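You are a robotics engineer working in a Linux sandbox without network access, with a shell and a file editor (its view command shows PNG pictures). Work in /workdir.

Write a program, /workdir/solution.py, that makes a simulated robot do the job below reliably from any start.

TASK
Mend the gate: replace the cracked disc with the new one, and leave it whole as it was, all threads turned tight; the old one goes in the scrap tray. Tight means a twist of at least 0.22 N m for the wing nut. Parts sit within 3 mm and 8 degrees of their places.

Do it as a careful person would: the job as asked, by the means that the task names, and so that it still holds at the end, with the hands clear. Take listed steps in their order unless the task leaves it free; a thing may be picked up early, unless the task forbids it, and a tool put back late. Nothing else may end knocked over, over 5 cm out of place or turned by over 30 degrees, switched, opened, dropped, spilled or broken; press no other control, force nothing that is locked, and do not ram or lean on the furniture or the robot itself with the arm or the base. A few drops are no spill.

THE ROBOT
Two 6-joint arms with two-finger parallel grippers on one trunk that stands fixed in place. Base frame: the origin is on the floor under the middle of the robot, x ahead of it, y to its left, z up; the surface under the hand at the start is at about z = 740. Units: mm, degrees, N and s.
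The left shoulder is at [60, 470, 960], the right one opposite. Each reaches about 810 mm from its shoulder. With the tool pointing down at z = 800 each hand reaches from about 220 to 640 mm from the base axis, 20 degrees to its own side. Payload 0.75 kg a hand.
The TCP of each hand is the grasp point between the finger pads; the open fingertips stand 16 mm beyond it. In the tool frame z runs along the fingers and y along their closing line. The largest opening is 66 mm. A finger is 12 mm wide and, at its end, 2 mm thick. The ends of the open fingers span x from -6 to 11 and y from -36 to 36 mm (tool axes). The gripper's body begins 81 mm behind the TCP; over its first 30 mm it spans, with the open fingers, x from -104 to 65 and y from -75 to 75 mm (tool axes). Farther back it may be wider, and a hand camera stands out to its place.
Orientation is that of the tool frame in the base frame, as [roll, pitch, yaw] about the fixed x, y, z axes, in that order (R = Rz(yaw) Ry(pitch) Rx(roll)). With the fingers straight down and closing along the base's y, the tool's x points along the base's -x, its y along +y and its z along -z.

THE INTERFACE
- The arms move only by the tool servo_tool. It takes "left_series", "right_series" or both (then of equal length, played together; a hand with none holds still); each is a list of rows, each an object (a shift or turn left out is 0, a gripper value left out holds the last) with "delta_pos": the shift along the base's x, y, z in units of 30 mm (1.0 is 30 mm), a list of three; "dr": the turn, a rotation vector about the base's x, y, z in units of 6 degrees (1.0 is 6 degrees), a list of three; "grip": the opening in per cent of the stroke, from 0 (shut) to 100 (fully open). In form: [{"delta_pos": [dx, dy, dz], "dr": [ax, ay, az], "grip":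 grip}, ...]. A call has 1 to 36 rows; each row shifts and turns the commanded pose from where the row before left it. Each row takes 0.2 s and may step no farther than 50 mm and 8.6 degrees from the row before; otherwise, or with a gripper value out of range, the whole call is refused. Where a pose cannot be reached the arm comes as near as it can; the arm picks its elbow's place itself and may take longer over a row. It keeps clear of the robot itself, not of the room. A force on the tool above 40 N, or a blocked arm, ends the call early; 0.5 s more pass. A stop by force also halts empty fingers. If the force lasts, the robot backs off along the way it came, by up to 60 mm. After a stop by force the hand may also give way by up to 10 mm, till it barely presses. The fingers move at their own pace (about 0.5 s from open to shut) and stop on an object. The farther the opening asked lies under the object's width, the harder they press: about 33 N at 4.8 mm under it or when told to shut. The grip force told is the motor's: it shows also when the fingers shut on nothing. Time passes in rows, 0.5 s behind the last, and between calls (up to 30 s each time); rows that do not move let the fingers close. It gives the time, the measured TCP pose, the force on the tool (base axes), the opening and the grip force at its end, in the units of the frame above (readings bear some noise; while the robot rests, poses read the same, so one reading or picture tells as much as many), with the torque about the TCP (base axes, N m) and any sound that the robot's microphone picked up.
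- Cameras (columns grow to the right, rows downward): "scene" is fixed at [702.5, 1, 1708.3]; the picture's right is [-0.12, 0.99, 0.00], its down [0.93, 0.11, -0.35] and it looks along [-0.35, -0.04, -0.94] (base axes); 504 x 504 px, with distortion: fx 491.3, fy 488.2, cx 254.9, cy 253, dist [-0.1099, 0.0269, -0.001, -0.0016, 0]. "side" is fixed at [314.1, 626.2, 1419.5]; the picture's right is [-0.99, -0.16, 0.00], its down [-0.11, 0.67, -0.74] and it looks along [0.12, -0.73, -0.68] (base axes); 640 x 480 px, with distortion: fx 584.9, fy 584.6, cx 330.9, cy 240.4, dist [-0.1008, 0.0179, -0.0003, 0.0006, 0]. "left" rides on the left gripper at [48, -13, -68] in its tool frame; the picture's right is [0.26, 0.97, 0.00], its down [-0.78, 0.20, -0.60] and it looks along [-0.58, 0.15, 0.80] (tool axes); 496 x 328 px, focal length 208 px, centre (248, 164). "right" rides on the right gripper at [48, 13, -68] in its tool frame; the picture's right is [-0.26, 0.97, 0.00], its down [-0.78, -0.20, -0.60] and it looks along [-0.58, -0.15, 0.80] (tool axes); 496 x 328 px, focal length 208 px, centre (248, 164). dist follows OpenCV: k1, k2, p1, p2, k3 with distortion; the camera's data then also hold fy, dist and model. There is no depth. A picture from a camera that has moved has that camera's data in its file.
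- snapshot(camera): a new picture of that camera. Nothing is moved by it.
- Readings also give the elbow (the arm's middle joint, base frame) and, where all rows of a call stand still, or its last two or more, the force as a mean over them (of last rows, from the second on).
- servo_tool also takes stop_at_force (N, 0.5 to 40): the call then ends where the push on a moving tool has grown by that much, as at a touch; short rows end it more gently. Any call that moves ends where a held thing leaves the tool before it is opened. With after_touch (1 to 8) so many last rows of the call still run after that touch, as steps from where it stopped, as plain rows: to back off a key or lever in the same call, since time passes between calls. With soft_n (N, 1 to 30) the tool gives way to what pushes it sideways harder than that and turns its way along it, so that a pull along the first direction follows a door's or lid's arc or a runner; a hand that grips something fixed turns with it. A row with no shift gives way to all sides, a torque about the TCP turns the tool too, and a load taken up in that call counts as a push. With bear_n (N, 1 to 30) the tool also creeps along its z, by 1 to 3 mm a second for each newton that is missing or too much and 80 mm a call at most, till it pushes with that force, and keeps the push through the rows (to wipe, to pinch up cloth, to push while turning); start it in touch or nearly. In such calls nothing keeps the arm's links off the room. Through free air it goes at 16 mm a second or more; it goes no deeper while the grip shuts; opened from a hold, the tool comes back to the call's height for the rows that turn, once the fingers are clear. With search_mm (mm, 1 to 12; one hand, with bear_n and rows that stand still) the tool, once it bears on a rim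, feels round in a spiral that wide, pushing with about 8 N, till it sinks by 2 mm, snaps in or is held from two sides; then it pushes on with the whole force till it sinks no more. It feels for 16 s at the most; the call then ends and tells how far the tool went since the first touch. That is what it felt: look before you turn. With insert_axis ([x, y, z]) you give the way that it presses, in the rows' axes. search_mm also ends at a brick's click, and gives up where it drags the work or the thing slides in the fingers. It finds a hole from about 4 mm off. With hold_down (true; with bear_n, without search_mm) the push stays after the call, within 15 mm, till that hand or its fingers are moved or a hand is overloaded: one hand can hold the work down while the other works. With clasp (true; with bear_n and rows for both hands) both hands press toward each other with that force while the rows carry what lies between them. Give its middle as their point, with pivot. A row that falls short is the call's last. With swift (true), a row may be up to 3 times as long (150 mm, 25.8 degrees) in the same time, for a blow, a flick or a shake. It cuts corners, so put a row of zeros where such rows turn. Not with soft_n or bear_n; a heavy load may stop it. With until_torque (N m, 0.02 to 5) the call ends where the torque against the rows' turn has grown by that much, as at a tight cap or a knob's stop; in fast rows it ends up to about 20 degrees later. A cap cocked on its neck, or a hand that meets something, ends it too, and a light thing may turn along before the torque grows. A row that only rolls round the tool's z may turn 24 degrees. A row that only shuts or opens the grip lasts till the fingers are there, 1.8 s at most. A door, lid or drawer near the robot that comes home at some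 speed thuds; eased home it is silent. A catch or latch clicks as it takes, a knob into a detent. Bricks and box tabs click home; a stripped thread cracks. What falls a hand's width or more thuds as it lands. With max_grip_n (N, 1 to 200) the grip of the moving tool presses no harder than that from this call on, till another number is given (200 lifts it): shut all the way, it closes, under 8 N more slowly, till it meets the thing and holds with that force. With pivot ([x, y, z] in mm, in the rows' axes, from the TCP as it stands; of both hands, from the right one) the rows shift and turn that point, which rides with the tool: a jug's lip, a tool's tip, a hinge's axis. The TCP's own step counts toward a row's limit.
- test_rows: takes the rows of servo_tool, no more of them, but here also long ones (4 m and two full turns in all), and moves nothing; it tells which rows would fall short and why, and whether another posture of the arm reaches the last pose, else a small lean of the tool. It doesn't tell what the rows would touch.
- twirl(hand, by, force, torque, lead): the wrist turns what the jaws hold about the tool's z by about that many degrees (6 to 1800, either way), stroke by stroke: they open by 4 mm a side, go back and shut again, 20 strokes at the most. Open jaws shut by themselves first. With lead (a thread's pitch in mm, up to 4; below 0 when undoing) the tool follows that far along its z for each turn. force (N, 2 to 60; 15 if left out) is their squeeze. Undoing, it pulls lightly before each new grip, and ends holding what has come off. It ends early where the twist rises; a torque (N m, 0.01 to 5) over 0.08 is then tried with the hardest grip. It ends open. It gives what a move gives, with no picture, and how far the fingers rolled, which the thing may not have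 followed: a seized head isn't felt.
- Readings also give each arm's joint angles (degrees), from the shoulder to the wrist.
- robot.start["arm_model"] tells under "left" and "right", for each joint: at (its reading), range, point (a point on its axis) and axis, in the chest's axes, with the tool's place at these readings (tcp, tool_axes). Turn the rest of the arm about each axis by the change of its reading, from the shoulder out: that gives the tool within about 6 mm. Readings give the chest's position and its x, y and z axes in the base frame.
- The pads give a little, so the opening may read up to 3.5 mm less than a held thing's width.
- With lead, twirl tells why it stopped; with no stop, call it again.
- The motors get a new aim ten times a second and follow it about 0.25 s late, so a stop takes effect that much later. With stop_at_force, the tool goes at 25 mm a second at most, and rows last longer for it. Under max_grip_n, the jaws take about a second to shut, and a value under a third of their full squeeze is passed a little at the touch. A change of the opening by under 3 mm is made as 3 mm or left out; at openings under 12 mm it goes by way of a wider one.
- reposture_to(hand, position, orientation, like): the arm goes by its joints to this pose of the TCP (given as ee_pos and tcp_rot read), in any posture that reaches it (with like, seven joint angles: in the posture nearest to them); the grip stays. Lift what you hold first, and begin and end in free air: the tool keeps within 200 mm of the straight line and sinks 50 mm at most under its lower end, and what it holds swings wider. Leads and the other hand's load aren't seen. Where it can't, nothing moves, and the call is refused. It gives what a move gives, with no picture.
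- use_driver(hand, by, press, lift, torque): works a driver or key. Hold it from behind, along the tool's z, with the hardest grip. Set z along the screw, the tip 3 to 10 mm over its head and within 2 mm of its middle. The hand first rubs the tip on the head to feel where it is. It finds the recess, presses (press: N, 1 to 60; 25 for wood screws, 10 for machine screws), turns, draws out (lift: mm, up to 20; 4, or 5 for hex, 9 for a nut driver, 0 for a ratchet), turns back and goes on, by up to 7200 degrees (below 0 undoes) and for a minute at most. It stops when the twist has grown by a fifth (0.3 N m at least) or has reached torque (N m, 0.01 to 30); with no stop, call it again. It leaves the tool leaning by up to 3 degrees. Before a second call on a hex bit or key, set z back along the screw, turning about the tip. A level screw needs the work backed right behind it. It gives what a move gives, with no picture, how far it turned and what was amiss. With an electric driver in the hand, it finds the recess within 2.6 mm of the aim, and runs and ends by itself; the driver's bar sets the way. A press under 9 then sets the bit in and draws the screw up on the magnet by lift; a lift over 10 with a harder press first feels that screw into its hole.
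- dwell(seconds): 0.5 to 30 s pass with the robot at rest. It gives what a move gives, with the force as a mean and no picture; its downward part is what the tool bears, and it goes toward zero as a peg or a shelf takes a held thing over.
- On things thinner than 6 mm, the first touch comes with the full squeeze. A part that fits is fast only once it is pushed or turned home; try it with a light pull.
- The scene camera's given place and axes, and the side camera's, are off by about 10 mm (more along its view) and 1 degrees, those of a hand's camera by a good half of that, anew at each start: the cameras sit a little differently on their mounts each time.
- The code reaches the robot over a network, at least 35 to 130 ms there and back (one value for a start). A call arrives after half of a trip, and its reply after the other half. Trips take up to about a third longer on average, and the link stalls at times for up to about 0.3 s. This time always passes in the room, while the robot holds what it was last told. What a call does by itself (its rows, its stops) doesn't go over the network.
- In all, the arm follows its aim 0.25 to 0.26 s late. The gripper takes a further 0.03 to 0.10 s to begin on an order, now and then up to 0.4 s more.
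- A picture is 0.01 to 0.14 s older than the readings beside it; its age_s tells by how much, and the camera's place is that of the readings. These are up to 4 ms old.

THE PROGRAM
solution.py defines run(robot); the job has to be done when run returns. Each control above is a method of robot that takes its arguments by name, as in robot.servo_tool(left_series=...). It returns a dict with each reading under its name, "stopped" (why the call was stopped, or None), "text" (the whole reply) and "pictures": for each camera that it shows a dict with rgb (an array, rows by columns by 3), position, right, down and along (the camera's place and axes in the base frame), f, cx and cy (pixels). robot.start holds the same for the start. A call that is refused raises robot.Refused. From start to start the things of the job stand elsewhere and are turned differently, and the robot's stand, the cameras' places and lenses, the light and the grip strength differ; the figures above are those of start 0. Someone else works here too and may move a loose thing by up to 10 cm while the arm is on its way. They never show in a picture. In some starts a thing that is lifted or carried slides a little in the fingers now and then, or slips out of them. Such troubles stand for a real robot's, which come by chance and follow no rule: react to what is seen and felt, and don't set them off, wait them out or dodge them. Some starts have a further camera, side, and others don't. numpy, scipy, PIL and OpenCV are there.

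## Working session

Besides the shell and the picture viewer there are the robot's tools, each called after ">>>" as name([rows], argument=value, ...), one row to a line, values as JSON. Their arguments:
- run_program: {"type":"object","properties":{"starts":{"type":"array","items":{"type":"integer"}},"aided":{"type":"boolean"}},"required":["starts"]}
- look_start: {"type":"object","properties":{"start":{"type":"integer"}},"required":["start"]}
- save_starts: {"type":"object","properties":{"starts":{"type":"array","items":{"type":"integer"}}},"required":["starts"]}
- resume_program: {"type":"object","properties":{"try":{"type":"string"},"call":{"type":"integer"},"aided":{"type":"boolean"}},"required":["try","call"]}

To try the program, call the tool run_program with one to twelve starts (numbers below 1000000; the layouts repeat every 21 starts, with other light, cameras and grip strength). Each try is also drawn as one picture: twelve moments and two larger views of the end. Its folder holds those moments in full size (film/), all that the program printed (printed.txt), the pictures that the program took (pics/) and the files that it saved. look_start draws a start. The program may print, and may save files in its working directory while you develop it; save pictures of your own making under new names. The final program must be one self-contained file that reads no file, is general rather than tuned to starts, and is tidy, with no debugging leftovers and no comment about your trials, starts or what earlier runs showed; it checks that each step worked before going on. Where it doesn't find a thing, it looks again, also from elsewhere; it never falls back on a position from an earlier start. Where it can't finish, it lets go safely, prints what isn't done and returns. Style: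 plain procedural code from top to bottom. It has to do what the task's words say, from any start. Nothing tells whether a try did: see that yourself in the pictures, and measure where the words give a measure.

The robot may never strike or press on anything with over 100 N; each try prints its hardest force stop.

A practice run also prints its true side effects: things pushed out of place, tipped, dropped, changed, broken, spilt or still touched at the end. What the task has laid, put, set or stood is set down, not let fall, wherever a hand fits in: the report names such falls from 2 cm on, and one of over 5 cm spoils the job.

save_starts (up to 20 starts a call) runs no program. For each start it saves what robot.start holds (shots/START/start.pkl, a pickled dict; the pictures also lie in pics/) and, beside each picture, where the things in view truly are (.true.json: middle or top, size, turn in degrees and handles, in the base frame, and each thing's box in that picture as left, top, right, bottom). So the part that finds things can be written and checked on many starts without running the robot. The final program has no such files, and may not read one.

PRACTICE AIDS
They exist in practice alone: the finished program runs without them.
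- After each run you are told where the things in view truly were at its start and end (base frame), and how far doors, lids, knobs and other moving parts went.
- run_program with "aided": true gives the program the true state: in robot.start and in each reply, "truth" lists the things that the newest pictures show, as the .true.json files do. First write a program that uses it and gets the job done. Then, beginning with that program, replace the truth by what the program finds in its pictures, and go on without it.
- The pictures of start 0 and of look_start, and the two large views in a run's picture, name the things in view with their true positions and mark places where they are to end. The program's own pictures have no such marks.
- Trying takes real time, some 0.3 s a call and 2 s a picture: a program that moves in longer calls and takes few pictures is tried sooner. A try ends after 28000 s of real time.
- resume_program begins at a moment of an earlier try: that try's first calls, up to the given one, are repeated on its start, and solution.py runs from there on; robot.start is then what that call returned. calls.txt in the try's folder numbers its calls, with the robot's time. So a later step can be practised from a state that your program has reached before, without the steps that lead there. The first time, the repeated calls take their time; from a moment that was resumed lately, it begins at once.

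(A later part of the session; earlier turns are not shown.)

View /workdir/w/m.png

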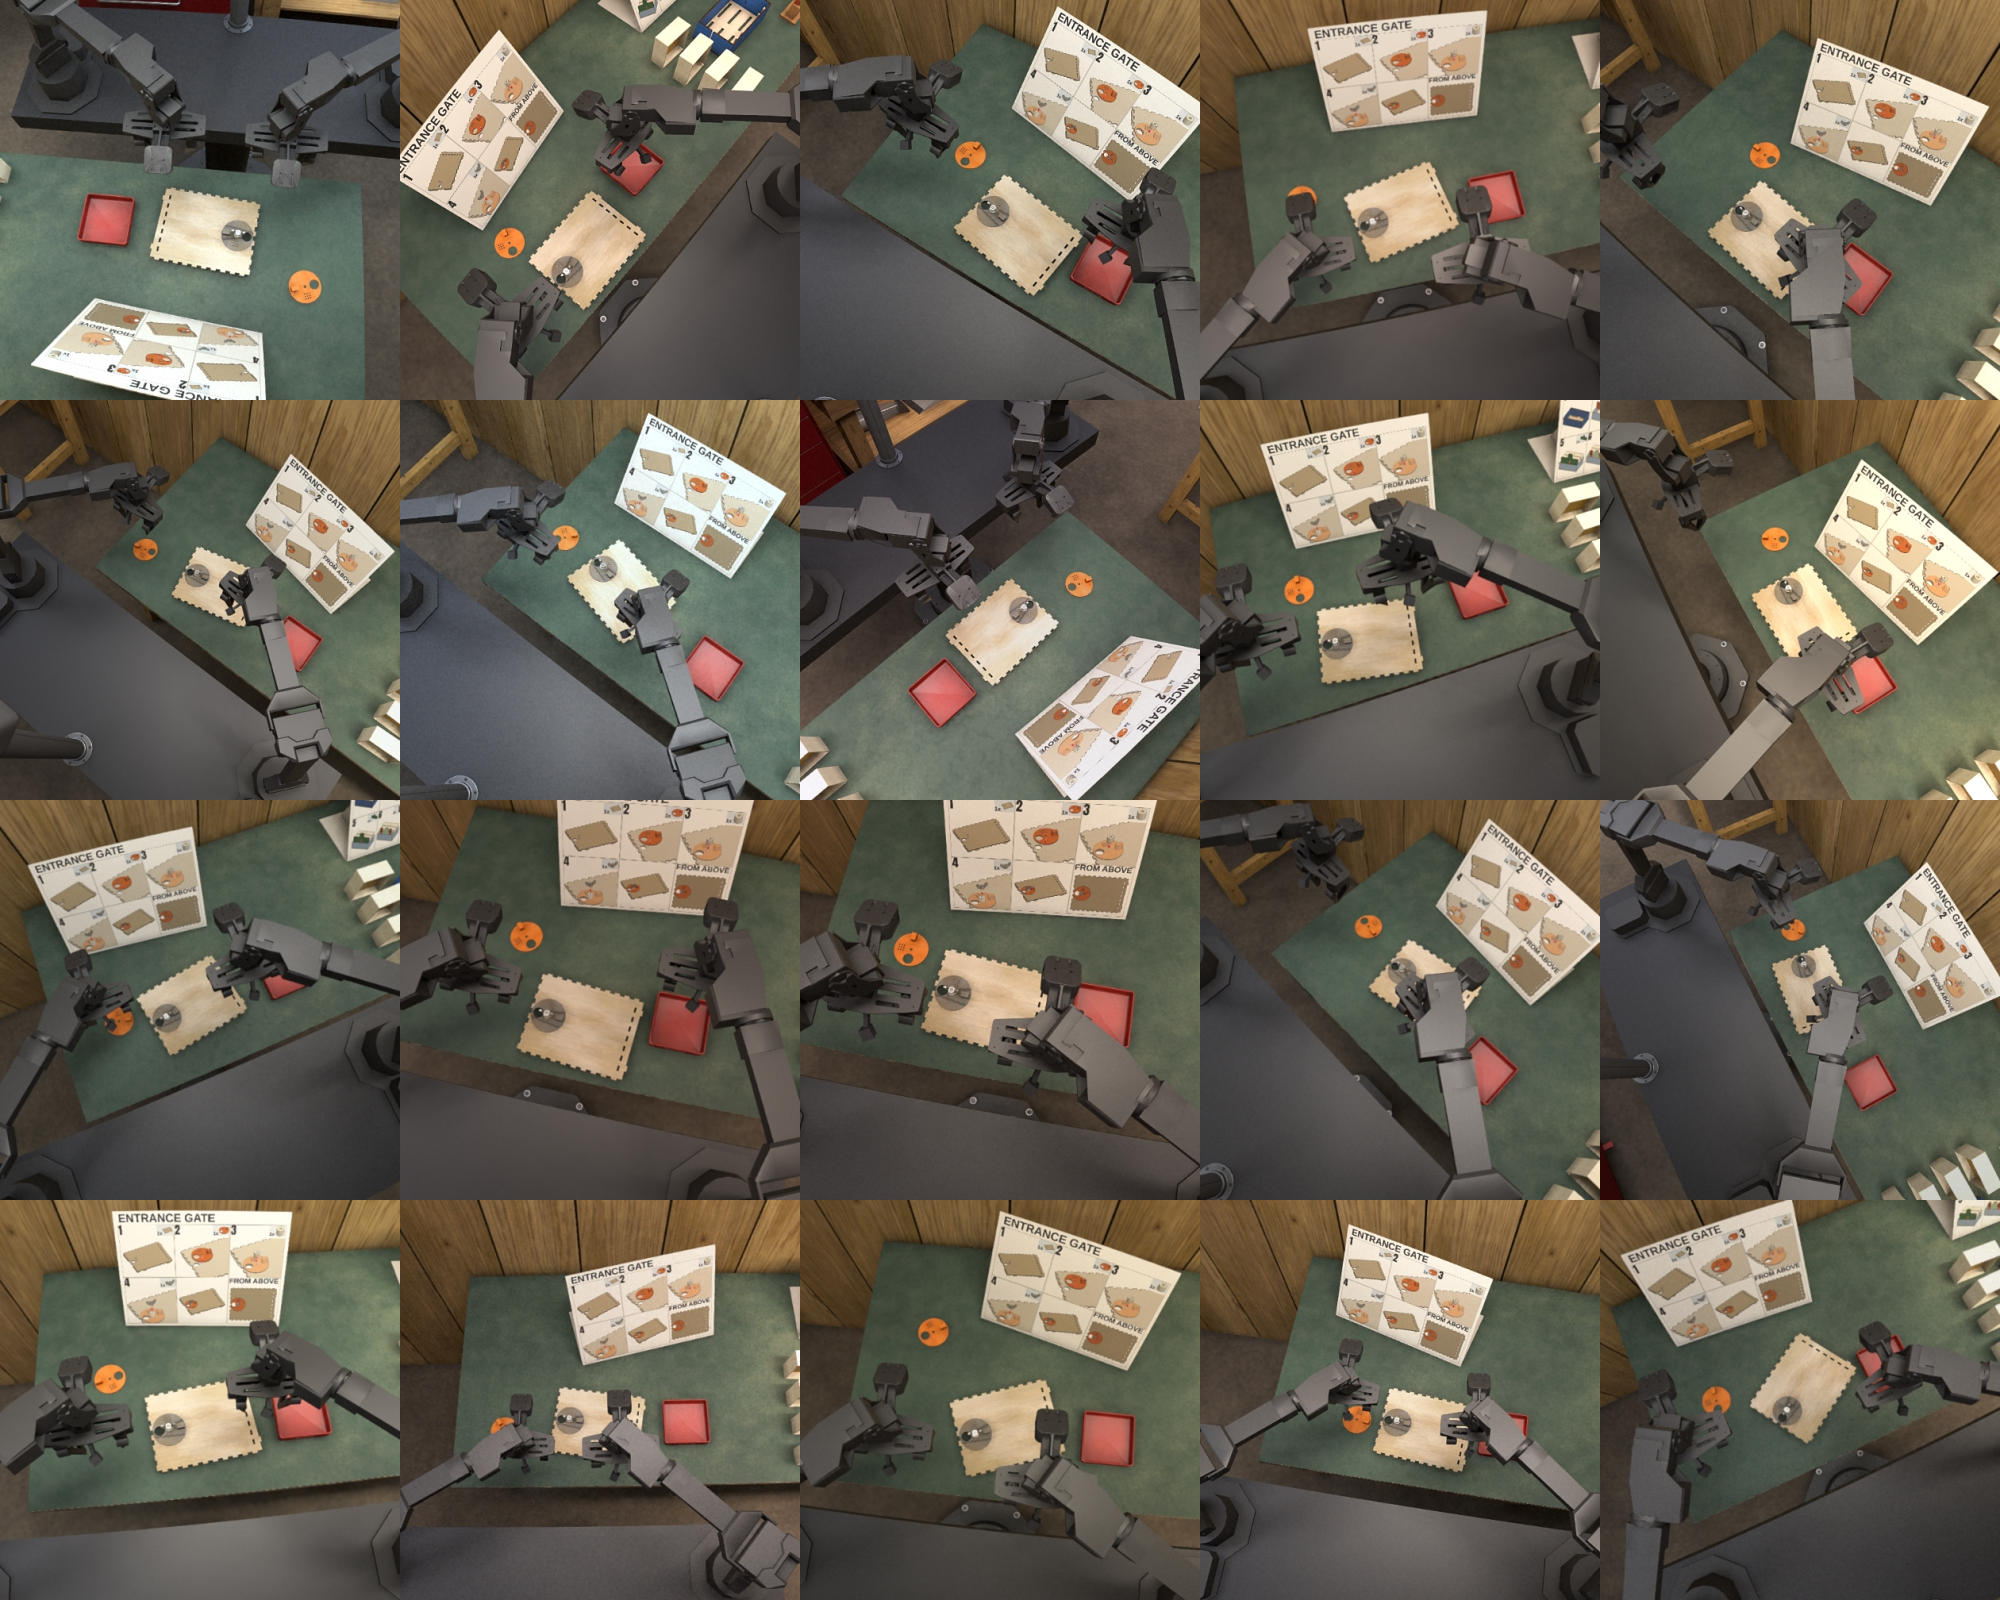

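```bash
cd /workdir; python3 - <<'E'
import cv2,numpy as np,json
rows=[]
for s in (0,1,2,7,11,12,15,17):
    r=[]
    for c in ('side','scene'):
        im=cv2.imread(f'shots/{s}/pics/000_{c}.png')
        T={t['name']:t for t in json.load(open(f'shots/{s}/pics/000_{c}.true.json'))['things']}
        for n in ('cracked disc','new disc'):
            if n in T:
                b=T[n]['box']; cx,cy=(b[0]+b[2])//2,(b[1]+b[3])//2
                cr=cv2.getRectSubPix(im,(80,80),(cx,cy))
                r.append(cv2.resize(cr,(400,400),interpolation=cv2.INTER_CUBIC))
            else: r.append(np.zeros((400,400,3),np.uint8))
    rows.append(np.hstack(r))
cv2.imwrite('w/m.png',np.vstack(rows[:4]))
im=cv2.imread('shots/15/pics/000_scene.png')[0:180,130:380]
cv2.imwrite('w/m2.png',cv2.resize(im,None,fx=6,fy=6,interpolation=cv2.INTER_CUBIC))
E
```

```text
(no output)
```

View /workdir/w/m.png

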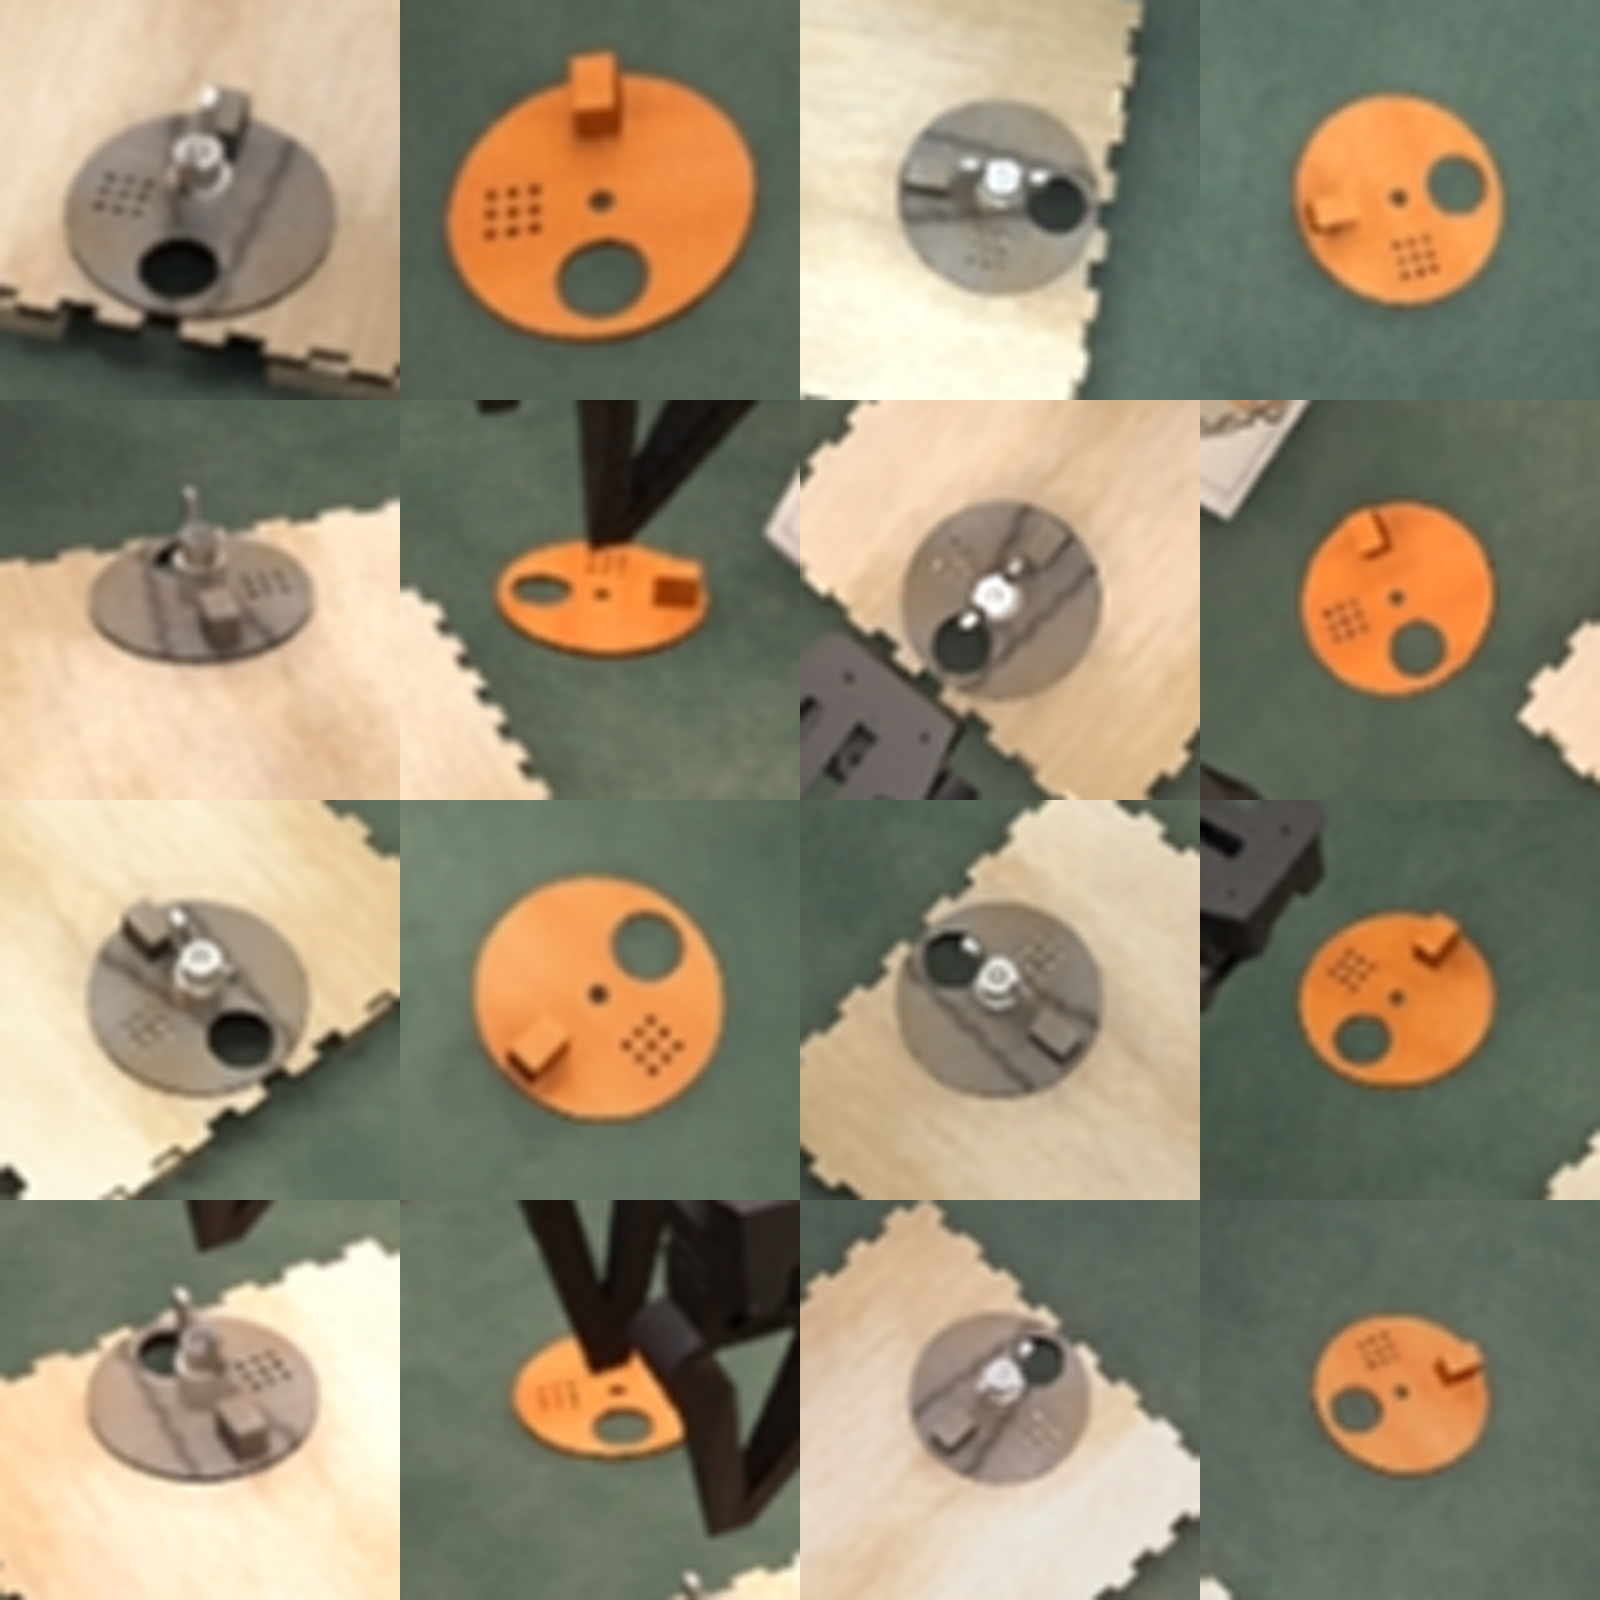

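View /workdir/w/m2.png

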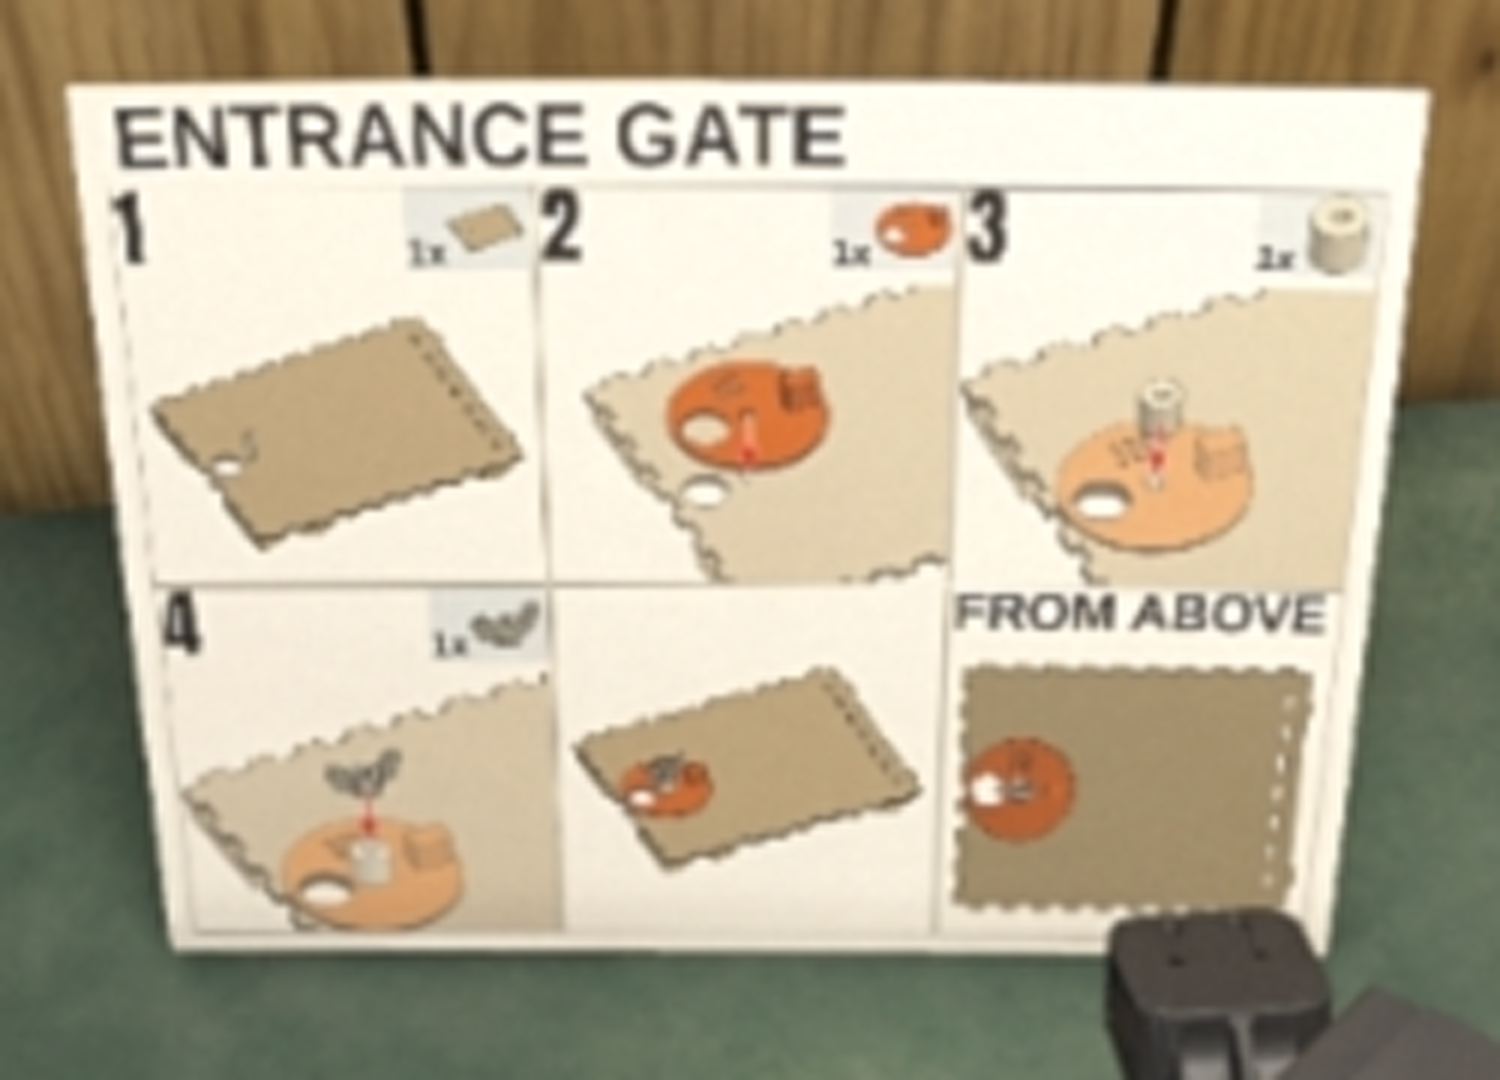

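```bash
cd /workdir; cat > solution.py <<'E'
import numpy as np, pickle, time
from scipy.spatial.transform import Rotation as Rot
LOG=[]
def pose(r,h):
    return np.array(r[h+'_ee_pos'],float), Rot.from_euler('xyz',r[h+'_tcp_rot'],degrees=True)
def run(robot):
    st=robot.start
    T={t['name']:t for t in st['truth']}
    print(st['truth'])
    h='left'
    last=[st]
    def rec(tag,r):
        LOG.append((tag,r)); last[0]=r if h+'_ee_pos' in r else last[0]
        print(tag, r.get('time_s'), r.get(h+'_ee_pos'), r.get(h+'_tcp_rot'), r.get(h+'_wrist_force'), r.get(h+'_ft_torque'), r.get(h+'_finger_gap'), r.get('stopped'), list(r.get('pictures',{})))
        return r
    cp,cR=pose(st,h)
    def go(p,R,grip=None,n=None):
        nonlocal cp,cR
        d=np.array(p)-cp; w=(R*cR.inv()).as_rotvec(degrees=True)
        n=n or int(max(2,np.ceil(np.linalg.norm(d)/25),np.ceil(np.linalg.norm(w)/8)))
        rows=[{'delta_pos':(d/30/n).tolist(),'dr':(w/6/n).tolist()} for i in range(n)]
        if grip is not None: rows[0]['grip']=grip
        r=robot.servo_tool(**{h+'_series':rows})
        cp,cR=np.array(p,float),R
        return rec('go %s'%np.round(p,1),r)
    def down(yaw): return Rot.from_euler('xyz',[180,0,180+yaw],degrees=True)
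    n=np.array(T['wing nut']['centre'])
    r=go(n+[0,0,140],down(0)); print(r['text'])
    r=rec('snap',robot.snapshot(camera=h)); print(r['text']); print(r.keys())
    go(n+[0,0,80],down(0)); rec('snap',robot.snapshot(camera=h))
    go(n+[0,0,50],down(0)); rec('snap',robot.snapshot(camera=h))
    go(n+[0,0,50],down(0),grip=0); rec('snap',robot.snapshot(camera=h))
    go(n+[0,0,50],down(0),grip=30); rec('snap',robot.snapshot(camera=h))
    go(n+[0,0,45],down(-90),grip=100); rec('snap',robot.snapshot(camera=h))
    go(n+[0,0,45],down(-180),grip=100); rec('snap',robot.snapshot(camera=h))
    go(n+[0,0,45],down(-45),grip=100); rec('snap',robot.snapshot(camera=h))
    go(n+[0,0,45],down(45),grip=100); rec('snap',robot.snapshot(camera=h))
    go(n+[0,0,45],down(90),grip=100); rec('snap',robot.snapshot(camera=h))
    go(n+[0,0,50],down(0),grip=100); rec('snap',robot.snapshot(camera=h))
    for ax in range(3):
        for k in (1,1,1,1,1,1,-1,-1,-1,-1,-1,-1):
            e=np.zeros(3); e[ax]=k
            go(cp+e,cR,n=1)
    r=rec('dwell',robot.dwell(seconds=2)); print(r['text'])
    print(robot.test_rows(left_series=[{'delta_pos':[5,0,0]}]))
    pickle.dump(LOG,open('log.pkl','wb'))
E
```

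```text
(no output)
```

>>> run_program(starts=[0], aided=true)

```text
start 0: the program ran to its end; ended at 58 s after 60 calls; force stops 0; side effects: none; picture: runs/003_start0/film.png
truly, at the start (base frame, mm): nuc end panel middle [427.0, -33.0, 763.0], turned -95.0 degrees; new disc middle [547.0, 228.0, 749.0], turned -72.0 degrees; spacer middle [434.0, 48.0, 768.0], turned -95.0 degrees; wing nut middle [434.0, 48.0, 786.0], turned -95.0 degrees; cracked disc middle [434.0, 48.0, 766.0], turned -95.0 degrees; scrap top [425.0, -295.0, 744.0], turned -90.0 degrees; scrap tray middle [425.0, -295.0, 755.0], turned -90.0 degrees; entrance gate leaflet middle [745.0, -91.0, 873.0], turned -95.0 degrees
truly, at the end (base frame, mm): nuc end panel middle [427.0, -33.0, 763.0], turned -95.0 degrees; new disc middle [547.0, 228.0, 749.0], turned -72.0 degrees; spacer middle [434.0, 48.0, 768.0], turned -95.0 degrees; wing nut middle [434.0, 48.0, 786.0], turned -95.0 degrees; cracked disc middle [434.0, 48.0, 766.0], turned -95.0 degrees; scrap top [425.0, -295.0, 744.0], turned -90.0 degrees; entrance gate leaflet middle [745.0, -91.0, 873.0], turned -95.0 degrees; scrap tray middle [425.0, -295.0, 755.0], turned -90.0 degrees
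1, 0.1] [0.17, 0.13, -0.02] 66.0 None []
go [434.  48. 836.] 55.7 [432.0, 51.1, 830.0] [179.5, -0.3, 179.7] [7.4, -9.2, 0.9] [0.19, 0.14, -0.03] 66.0 None []
dwell 58.3 [431.9, 51.4, 829.7] [179.5, -0.4, 179.7] [5.6, -5.4, -0.6] [0.12, 0.05, 0.0] 66.0 None []
time_s: 58.3
left_ee_pos: [431.9, 51.4, 829.7]
left_tcp_rot: [179.5, -0.4, 179.7]
left_wrist_force: [5.6, -5.4, -0.6]
left_mean force: [5.21, -6.2, 0.52]
left_ft_torque: [0.12, 0.05, 0.0]
left_finger_gap: 66.0
left_finger_force: 0.1
left_joint angles: [48.4, 51.1, 0.0, 52.8, 0.0, 76.7, 48.1]
left_elbow: [240.1, 266.9, 1102.1]
right_ee_pos: [333.4, -117.4, 1016.8]
right_tcp_rot: [-179.4, -0.4, -179.9]
right_wrist_force: [0.0, -0.2, -0.7]
right_mean force: [0.12, 0.24, -0.06]
right_ft_torque: [0.0, -0.01, -0.01]
right_finger_gap: 66.0
right_finger_force: 0.0
right_joint angles: [52.2, 17.9, 0.0, 74.1, 0.0, 88.8, 52.1]
right_elbow: [151.0, -352.0, 1227.0]
chest position: [0.1, 0.1, 960.1]
chest axes: [[1.0, 0.0, 0.0], [0.0, 1.0, 0.0], [0.0, 0.0, 1.0]]
{'stopped': None, 'text': 'left hand would fall short: row 1 (row 1: joint 2 at its end (1 is at the shoulder); short by 90.0 mm and 0.0 degrees; no clear posture reaches the last pose from here)', 'left hand would fall short': 'row 1 (row 1: joint 2 at its end (1 is at the shoulder); short by 90.0 mm and 0.0 degrees; no clear posture reaches the last pose from here)', 'truth': [{'name': 'nuc end panel', 'centre': [427.0, -33.0, 763.0], 'size': [254.0, 200.0, 46.0], 'yaw': -95.0, 'tilt': 0, 'foot_top_z': [740.0, 786.0]}, {'name': 'new disc', 'centre': [547.0, 228.0, 749.0], 'size': [82.0, 82.0, 18.0], 'yaw': -72.0, 'tilt': 0, 'foot_top_z': [740.0, 758.0]}, {'name': 'spacer', 'centre': [434.0, 48.0, 768.0], 'size': [18.0, 18.0, 16.0], 'yaw': -95.0, 'tilt': 0, 'foot_top_z':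 [760.0, 776.0]}, {'name': 'wing nut', 'centre': [434.0, 48.0, 786.0], 'size': [36.0, 14.0, 20.0], 'yaw': -95.0, 'tilt': 0, 'foot_top_z': [776.0, 796.0]}, {'name': 'cracked disc', 'centre': [434.0, 48.0, 766.0], 'size': [82.0, 82.0, 18.0], 'yaw': -95.0, 'tilt': 0, 'foot_top_z': [757.0, 775.0]}, {'name': 'scrap', 'top': [425.0, -295.0, 744.0], 'size': [124.0, 124.0], 'yaw': -90.0}, {'name': 'entrance gate leaflet', 'centre': [745.0, -91.0, 873.0], 'size': [420.0, 193.0, 265.0], 'yaw': -95.0, 'tilt': 0, 'foot_top_z': [740.0, 1005.0]}, {'name': 'scrap tray', 'centre': [425.0, -295.0, 755.0], 'size': [130.0, 130.0, 30.0], 'yaw': -90.0, 'tilt': 0, 'foot_top_z': [740.0, 770.0]}], 'pictures': {}}
```

```bash
cd /workdir; ls runs/003_start0 runs/003_start0/pics; cut -c1-220 runs/003_start0/printed.txt | grep -v "^left_\|^right_\|^chest" | head -90; head -20 runs/003_start0/calls.txt | cut -c1-200
python3 - <<'E'
import cv2,numpy as np,glob
fs=sorted(glob.glob('/workdir/runs/003_start0/pics/*left.png'))
print(fs)
ims=[cv2.imread(f) for f in fs][-12:]
while len(ims)%3: ims.append(ims[0]*0)
cv2.imwrite('/workdir/w/m.png',np.vstack([np.hstack(ims[i:i+3]) for i in range(0,len(ims),3)]))
E
```

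```text
runs/003_start0:
calls.txt
film
film.png
log.pkl
pics
printed.txt
solution.py

runs/003_start0/pics:
000_left.json
000_left.png
000_right.json
000_right.png
000_scene.json
000_scene.png
000_side.json
000_side.png
002_left.json
002_left.png
004_left.json
004_left.png
006_left.json
006_left.png
009_left.json
009_left.png
011_left.json
011_left.png
013_left.json
013_left.png
016_left.json
016_left.png
018_left.json
018_left.png
021_left.json
021_left.png
023_left.json
023_left.png
026_left.json
026_left.png
[{'name': 'nuc end panel', 'centre': [427.0, -33.0, 763.0], 'size': [254.0, 200.0, 46.0], 'yaw': -95.0, 'tilt': 0, 'foot_top_z': [740.0, 786.0]}, {'name': 'new disc', 'centre': [547.0, 228.0, 749.0], 'size': [82.0, 82.0,
go [434.  48. 926.] 2.0 [432.4, 48.0, 925.4] [-180.0, -0.1, 179.8] [-13.7, 14.6, -2.9] [-0.19, -0.15, 0.02] 66.0 None []
time_s: 2.0
left joints allow a turn about the tool's z of: [220.0, -120.0]
snap None None None None None None None ['left']
taken
dict_keys(['stopped', 'text', 'taken', 'truth', 'pictures'])
go [434.  48. 866.] 3.3 [433.1, 47.3, 874.3] [-179.6, 0.2, 179.8] [3.0, -4.7, 3.9] [0.2, 0.1, -0.01] 66.0 None []
snap None None None None None None None ['left']
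go [434.  48. 836.] 4.5 [432.2, 48.1, 842.4] [-179.6, 0.2, 179.8] [3.4, -3.7, 3.3] [0.17, 0.15, 0.03] 66.0 None []
snap None None None None None None None ['left']
go [434.  48. 836.] 6.0 [431.7, 48.5, 840.3] [-179.6, 0.2, 179.8] [3.4, -3.1, 1.8] [0.12, 0.17, 0.01] 0.0 None []
snap None None None None None None None ['left']
go [434.  48. 836.] 7.3 [431.4, 49.0, 839.6] [-179.7, 0.1, 179.8] [3.1, -4.1, 2.8] [0.07, 0.12, -0.02] 20.0 None []
snap None None None None None None None ['left']
go [434.  48. 831.] 10.4 [430.5, 50.8, 832.5] [-178.4, 0.0, 90.0] [-12.6, 13.3, -0.9] [-0.15, -0.18, 0.02] 66.0 None []
snap None None None None None None None ['left']
go [434.  48. 831.] 13.6 [432.8, 51.2, 831.0] [-178.3, 1.8, 0.4] [-11.8, 14.8, -0.1] [-0.22, -0.12, 0.04] 66.0 None []
snap None None None None None None None ['left']
go [434.  48. 831.] 17.7 [429.7, 53.3, 812.9] [-179.2, -2.2, 134.5] [13.5, -15.1, -1.3] [0.16, 0.23, -0.02] 66.0 None []
snap None None None None None None None ['left']
go [434.  48. 831.] 21.1 [429.5, 54.4, 813.4] [178.2, 1.0, -135.4] [5.8, -7.1, -3.5] [-0.09, -0.1, -0.04] 66.0 None []
snap None None None None None None None ['left']
go [434.  48. 831.] 23.0 [429.9, 54.2, 820.9] [179.4, 2.5, -90.5] [-7.0, 7.6, -1.4] [-0.18, -0.22, -0.04] 66.0 None []
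snap None None None None None None None ['left']
go [434.  48. 836.] 26.1 [427.6, 53.0, 816.5] [178.6, -1.0, 180.0] [6.5, -8.5, -3.6] [-0.1, -0.16, 0.01] 66.0 None []
snap None None None None None None None ['left']
go [435.  48. 836.] 27.1 [427.7, 53.3, 817.3] [178.5, -1.1, 179.9] [-4.3, 4.8, -4.7] [-0.13, -0.23, 0.01] 66.0 None []
go [436.  48. 836.] 27.9 [428.8, 52.7, 818.6] [178.6, -1.0, 179.8] [-4.4, 4.4, -3.0] [-0.19, -0.2, 0.01] 66.0 None []
go [437.  48. 836.] 28.7 [431.2, 52.3, 822.2] [178.9, -0.8, 179.8] [-4.0, 6.0, -3.4] [-0.12, -0.16, 0.01] 66.0 None []
go [438.  48. 836.] 29.5 [432.9, 51.9, 825.0] [179.1, -0.6, 179.8] [-7.3, 8.9, -2.6] [-0.13, -0.18, 0.02] 66.0 None []
go [439.  48. 836.] 30.4 [433.7, 51.7, 826.2] [179.2, -0.6, 179.8] [-9.4, 7.7, -2.5] [-0.12, -0.2, -0.02] 66.0 None []
go [440.  48. 836.] 31.2 [434.5, 51.4, 827.6] [179.3, -0.5, 179.8] [-8.7, 8.1, -1.8] [-0.15, -0.2, 0.02] 66.0 None []
go [439.  48. 836.] 32.0 [434.6, 51.3, 827.8] [179.3, -0.5, 179.8] [3.1, -2.6, 0.1] [0.13, 0.02, 0.01] 66.0 None []
go [438.  48. 836.] 32.8 [434.9, 51.0, 827.8] [179.4, -0.4, 179.8] [8.9, -8.9, 1.1] [0.27, 0.14, -0.01] 66.0 None []
go [437.  48. 836.] 33.6 [434.9, 51.1, 827.7] [179.4, -0.4, 179.8] [8.1, -8.1, 1.1] [0.2, 0.16, 0.01] 66.0 None []
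go [436.  48. 836.] 34.4 [433.6, 52.6, 824.5] [179.1, -0.6, 179.8] [11.7, -11.6, -0.2] [0.23, 0.11, -0.01] 66.0 None []
go [435.  48. 836.] 35.2 [433.2, 52.9, 823.6] [179.0, -0.7, 179.8] [11.6, -12.3, -0.2] [0.2, 0.13, -0.04] 66.0 None []
go [434.  48. 836.] 36.1 [432.1, 52.1, 823.6] [179.0, -0.7, 179.7] [6.4, -7.0, -0.5] [0.18, 0.11, 0.01] 66.0 None []
go [434.  49. 836.] 36.9 [431.2, 52.9, 822.4] [179.0, -0.8, 179.7] [11.2, -11.3, -1.4] [0.24, 0.15, -0.04] 66.0 None []
go [434.  50. 836.] 37.7 [429.8, 54.5, 818.5] [178.7, -1.0, 179.7] [12.0, -13.9, -2.0] [0.21, 0.12, -0.02] 66.0 None []
go [434.  51. 836.] 38.5 [429.0, 55.6, 817.3] [178.6, -1.2, 179.7] [13.2, -14.9, -2.1] [0.16, 0.1, -0.01] 66.0 None []
go [434.  52. 836.] 39.3 [428.6, 56.0, 816.9] [178.6, -1.2, 179.7] [13.8, -14.8, -2.6] [0.2, 0.11, 0.01] 66.0 None []
go [434.  53. 836.] 40.1 [428.6, 56.1, 817.0] [178.6, -1.2, 179.8] [12.4, -14.1, -1.5] [0.2, 0.12, -0.01] 66.0 None []
go [434.  54. 836.] 41.0 [429.0, 57.4, 817.8] [178.6, -1.1, 179.9] [12.9, -13.9, -2.4] [0.22, 0.12, -0.01] 66.0 None []
go [434.  53. 836.] 41.8 [429.0, 57.5, 817.9] [178.6, -1.1, 179.9] [7.8, -8.1, -2.3] [0.05, 0.0, 0.0] 66.0 None []
go [434.  52. 836.] 42.6 [429.0, 57.5, 818.1] [178.6, -1.1, 179.9] [2.5, -2.0, -3.3] [-0.02, -0.09, 0.0] 66.0 None []
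go [434.  51. 836.] 43.4 [429.3, 57.3, 819.1] [178.7, -1.1, 179.9] [-3.9, 4.9, -3.4] [-0.14, -0.21, -0.01] 66.0 None []
go [434.  50. 836.] 44.2 [429.4, 57.1, 819.5] [178.7, -1.0, 179.9] [-3.6, 4.9, -4.1] [-0.16, -0.23, 0.0] 66.0 None []
go [434.  49. 836.] 45.0 [429.3, 55.7, 821.7] [178.8, -0.9, 179.8] [-1.5, 2.6, -3.0] [-0.06, -0.11, 0.0] 66.0 None []
go [434.  48. 836.] 45.9 [429.6, 54.9, 822.9] [178.9, -0.9, 179.8] [-5.9, 7.9, -4.2] [-0.18, -0.21, -0.06] 66.0 None []
go [434.  48. 837.] 46.7 [429.4, 54.4, 823.4] [178.9, -0.9, 179.8] [-6.5, 7.5, -2.5] [-0.19, -0.19, -0.07] 66.0 None []
go [434.  48. 838.] 47.5 [430.1, 53.3, 826.0] [179.0, -0.7, 179.7] [-6.0, 7.7, -2.4] [-0.16, -0.16, -0.04] 66.0 None []
go [434.  48. 839.] 48.3 [430.0, 53.3, 826.4] [179.0, -0.8, 179.7] [-5.3, 7.8, -3.8] [-0.11, -0.19, -0.05] 66.0 None []
go [434.  48. 840.] 49.1 [429.9, 53.4, 827.2] [179.0, -0.8, 179.7] [-5.5, 6.8, -3.1] [-0.16, -0.19, -0.03] 66.0 None []
go [434.  48. 841.] 50.0 [430.3, 53.0, 828.2] [179.0, -0.8, 179.7] [-5.9, 7.0, -3.2] [-0.14, -0.21, -0.02] 66.0 None []
go [434.  48. 842.] 50.8 [430.2, 53.1, 828.5] [179.0, -0.8, 179.7] [-5.7, 5.7, -3.4] [-0.13, -0.2, -0.04] 66.0 None []
go [434.  48. 841.] 51.6 [430.5, 52.5, 829.4] [179.1, -0.7, 179.7] [-6.7, 7.8, -3.3] [-0.2, -0.18, 0.0] 66.0 None []
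go [434.  48. 840.] 52.4 [431.3, 51.8, 830.8] [179.3, -0.5, 179.7] [-7.6, 8.9, -3.0] [-0.12, -0.14, -0.04] 66.0 None []
go [434.  48. 839.] 53.2 [431.5, 51.6, 831.1] [179.3, -0.5, 179.7] [-3.2, 3.6, -1.3] [0.01, 0.01, -0.03] 66.0 None []
go [434.  48. 838.] 54.0 [431.9, 51.0, 831.1] [179.4, -0.4, 179.7] [6.5, -6.3, 0.8] [0.25, 0.18, -0.01] 66.0 None []
go [434.  48. 837.] 54.9 [432.1, 50.9, 831.0] [179.5, -0.4, 179.7] [3.1, -3.1, 0.1] [0.17, 0.13, -0.02] 66.0 None []
go [434.  48. 836.] 55.7 [432.0, 51.1, 830.0] [179.5, -0.3, 179.7] [7.4, -9.2, 0.9] [0.19, 0.14, -0.03] 66.0 None []
dwell 58.3 [431.9, 51.4, 829.7] [179.5, -0.4, 179.7] [5.6, -5.4, -0.6] [0.12, 0.05, 0.0] 66.0 None []
time_s: 58.3
{'stopped': None, 'text': 'left hand would fall short: row 1 (row 1: joint 2 at its end (1 is at the shoulder); short by 90.0 mm and 0.0 degrees; no clear posture reaches the last pose from here)', 'left hand would fall 
1 2.0 s servo_tool
2 2.1 s snapshot
3 3.3 s servo_tool
4 3.4 s snapshot
5 4.5 s servo_tool
6 4.6 s snapshot
7 6.0 s servo_tool
8 6.1 s snapshot
9 7.3 s servo_tool
10 7.4 s snapshot
11 10.4 s servo_tool
12 10.6 s snapshot
13 13.6 s servo_tool
14 13.7 s snapshot
15 17.7 s servo_tool
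16 17.8 s snapshot
17 21.1 s servo_tool
18 21.2 s snapshot
19 23.0 s servo_tool
20 23.1 s snapshot
['/workdir/runs/003_start0/pics/000_left.png', '/workdir/runs/003_start0/pics/002_left.png', '/workdir/runs/003_start0/pics/004_left.png', '/workdir/runs/003_start0/pics/006_left.png', '/workdir/runs/003_start0/pics/009_left.png', '/workdir/runs/003_start0/pics/011_left.png', '/workdir/runs/003_start0/pics/013_left.png', '/workdir/runs/003_start0/pics/016_left.png', '/workdir/runs/003_start0/pics/018_left.png', '/workdir/runs/003_start0/pics/021_left.png', '/workdir/runs/003_start0/pics/023_left.png', '/workdir/runs/003_start0/pics/026_left.png']
```

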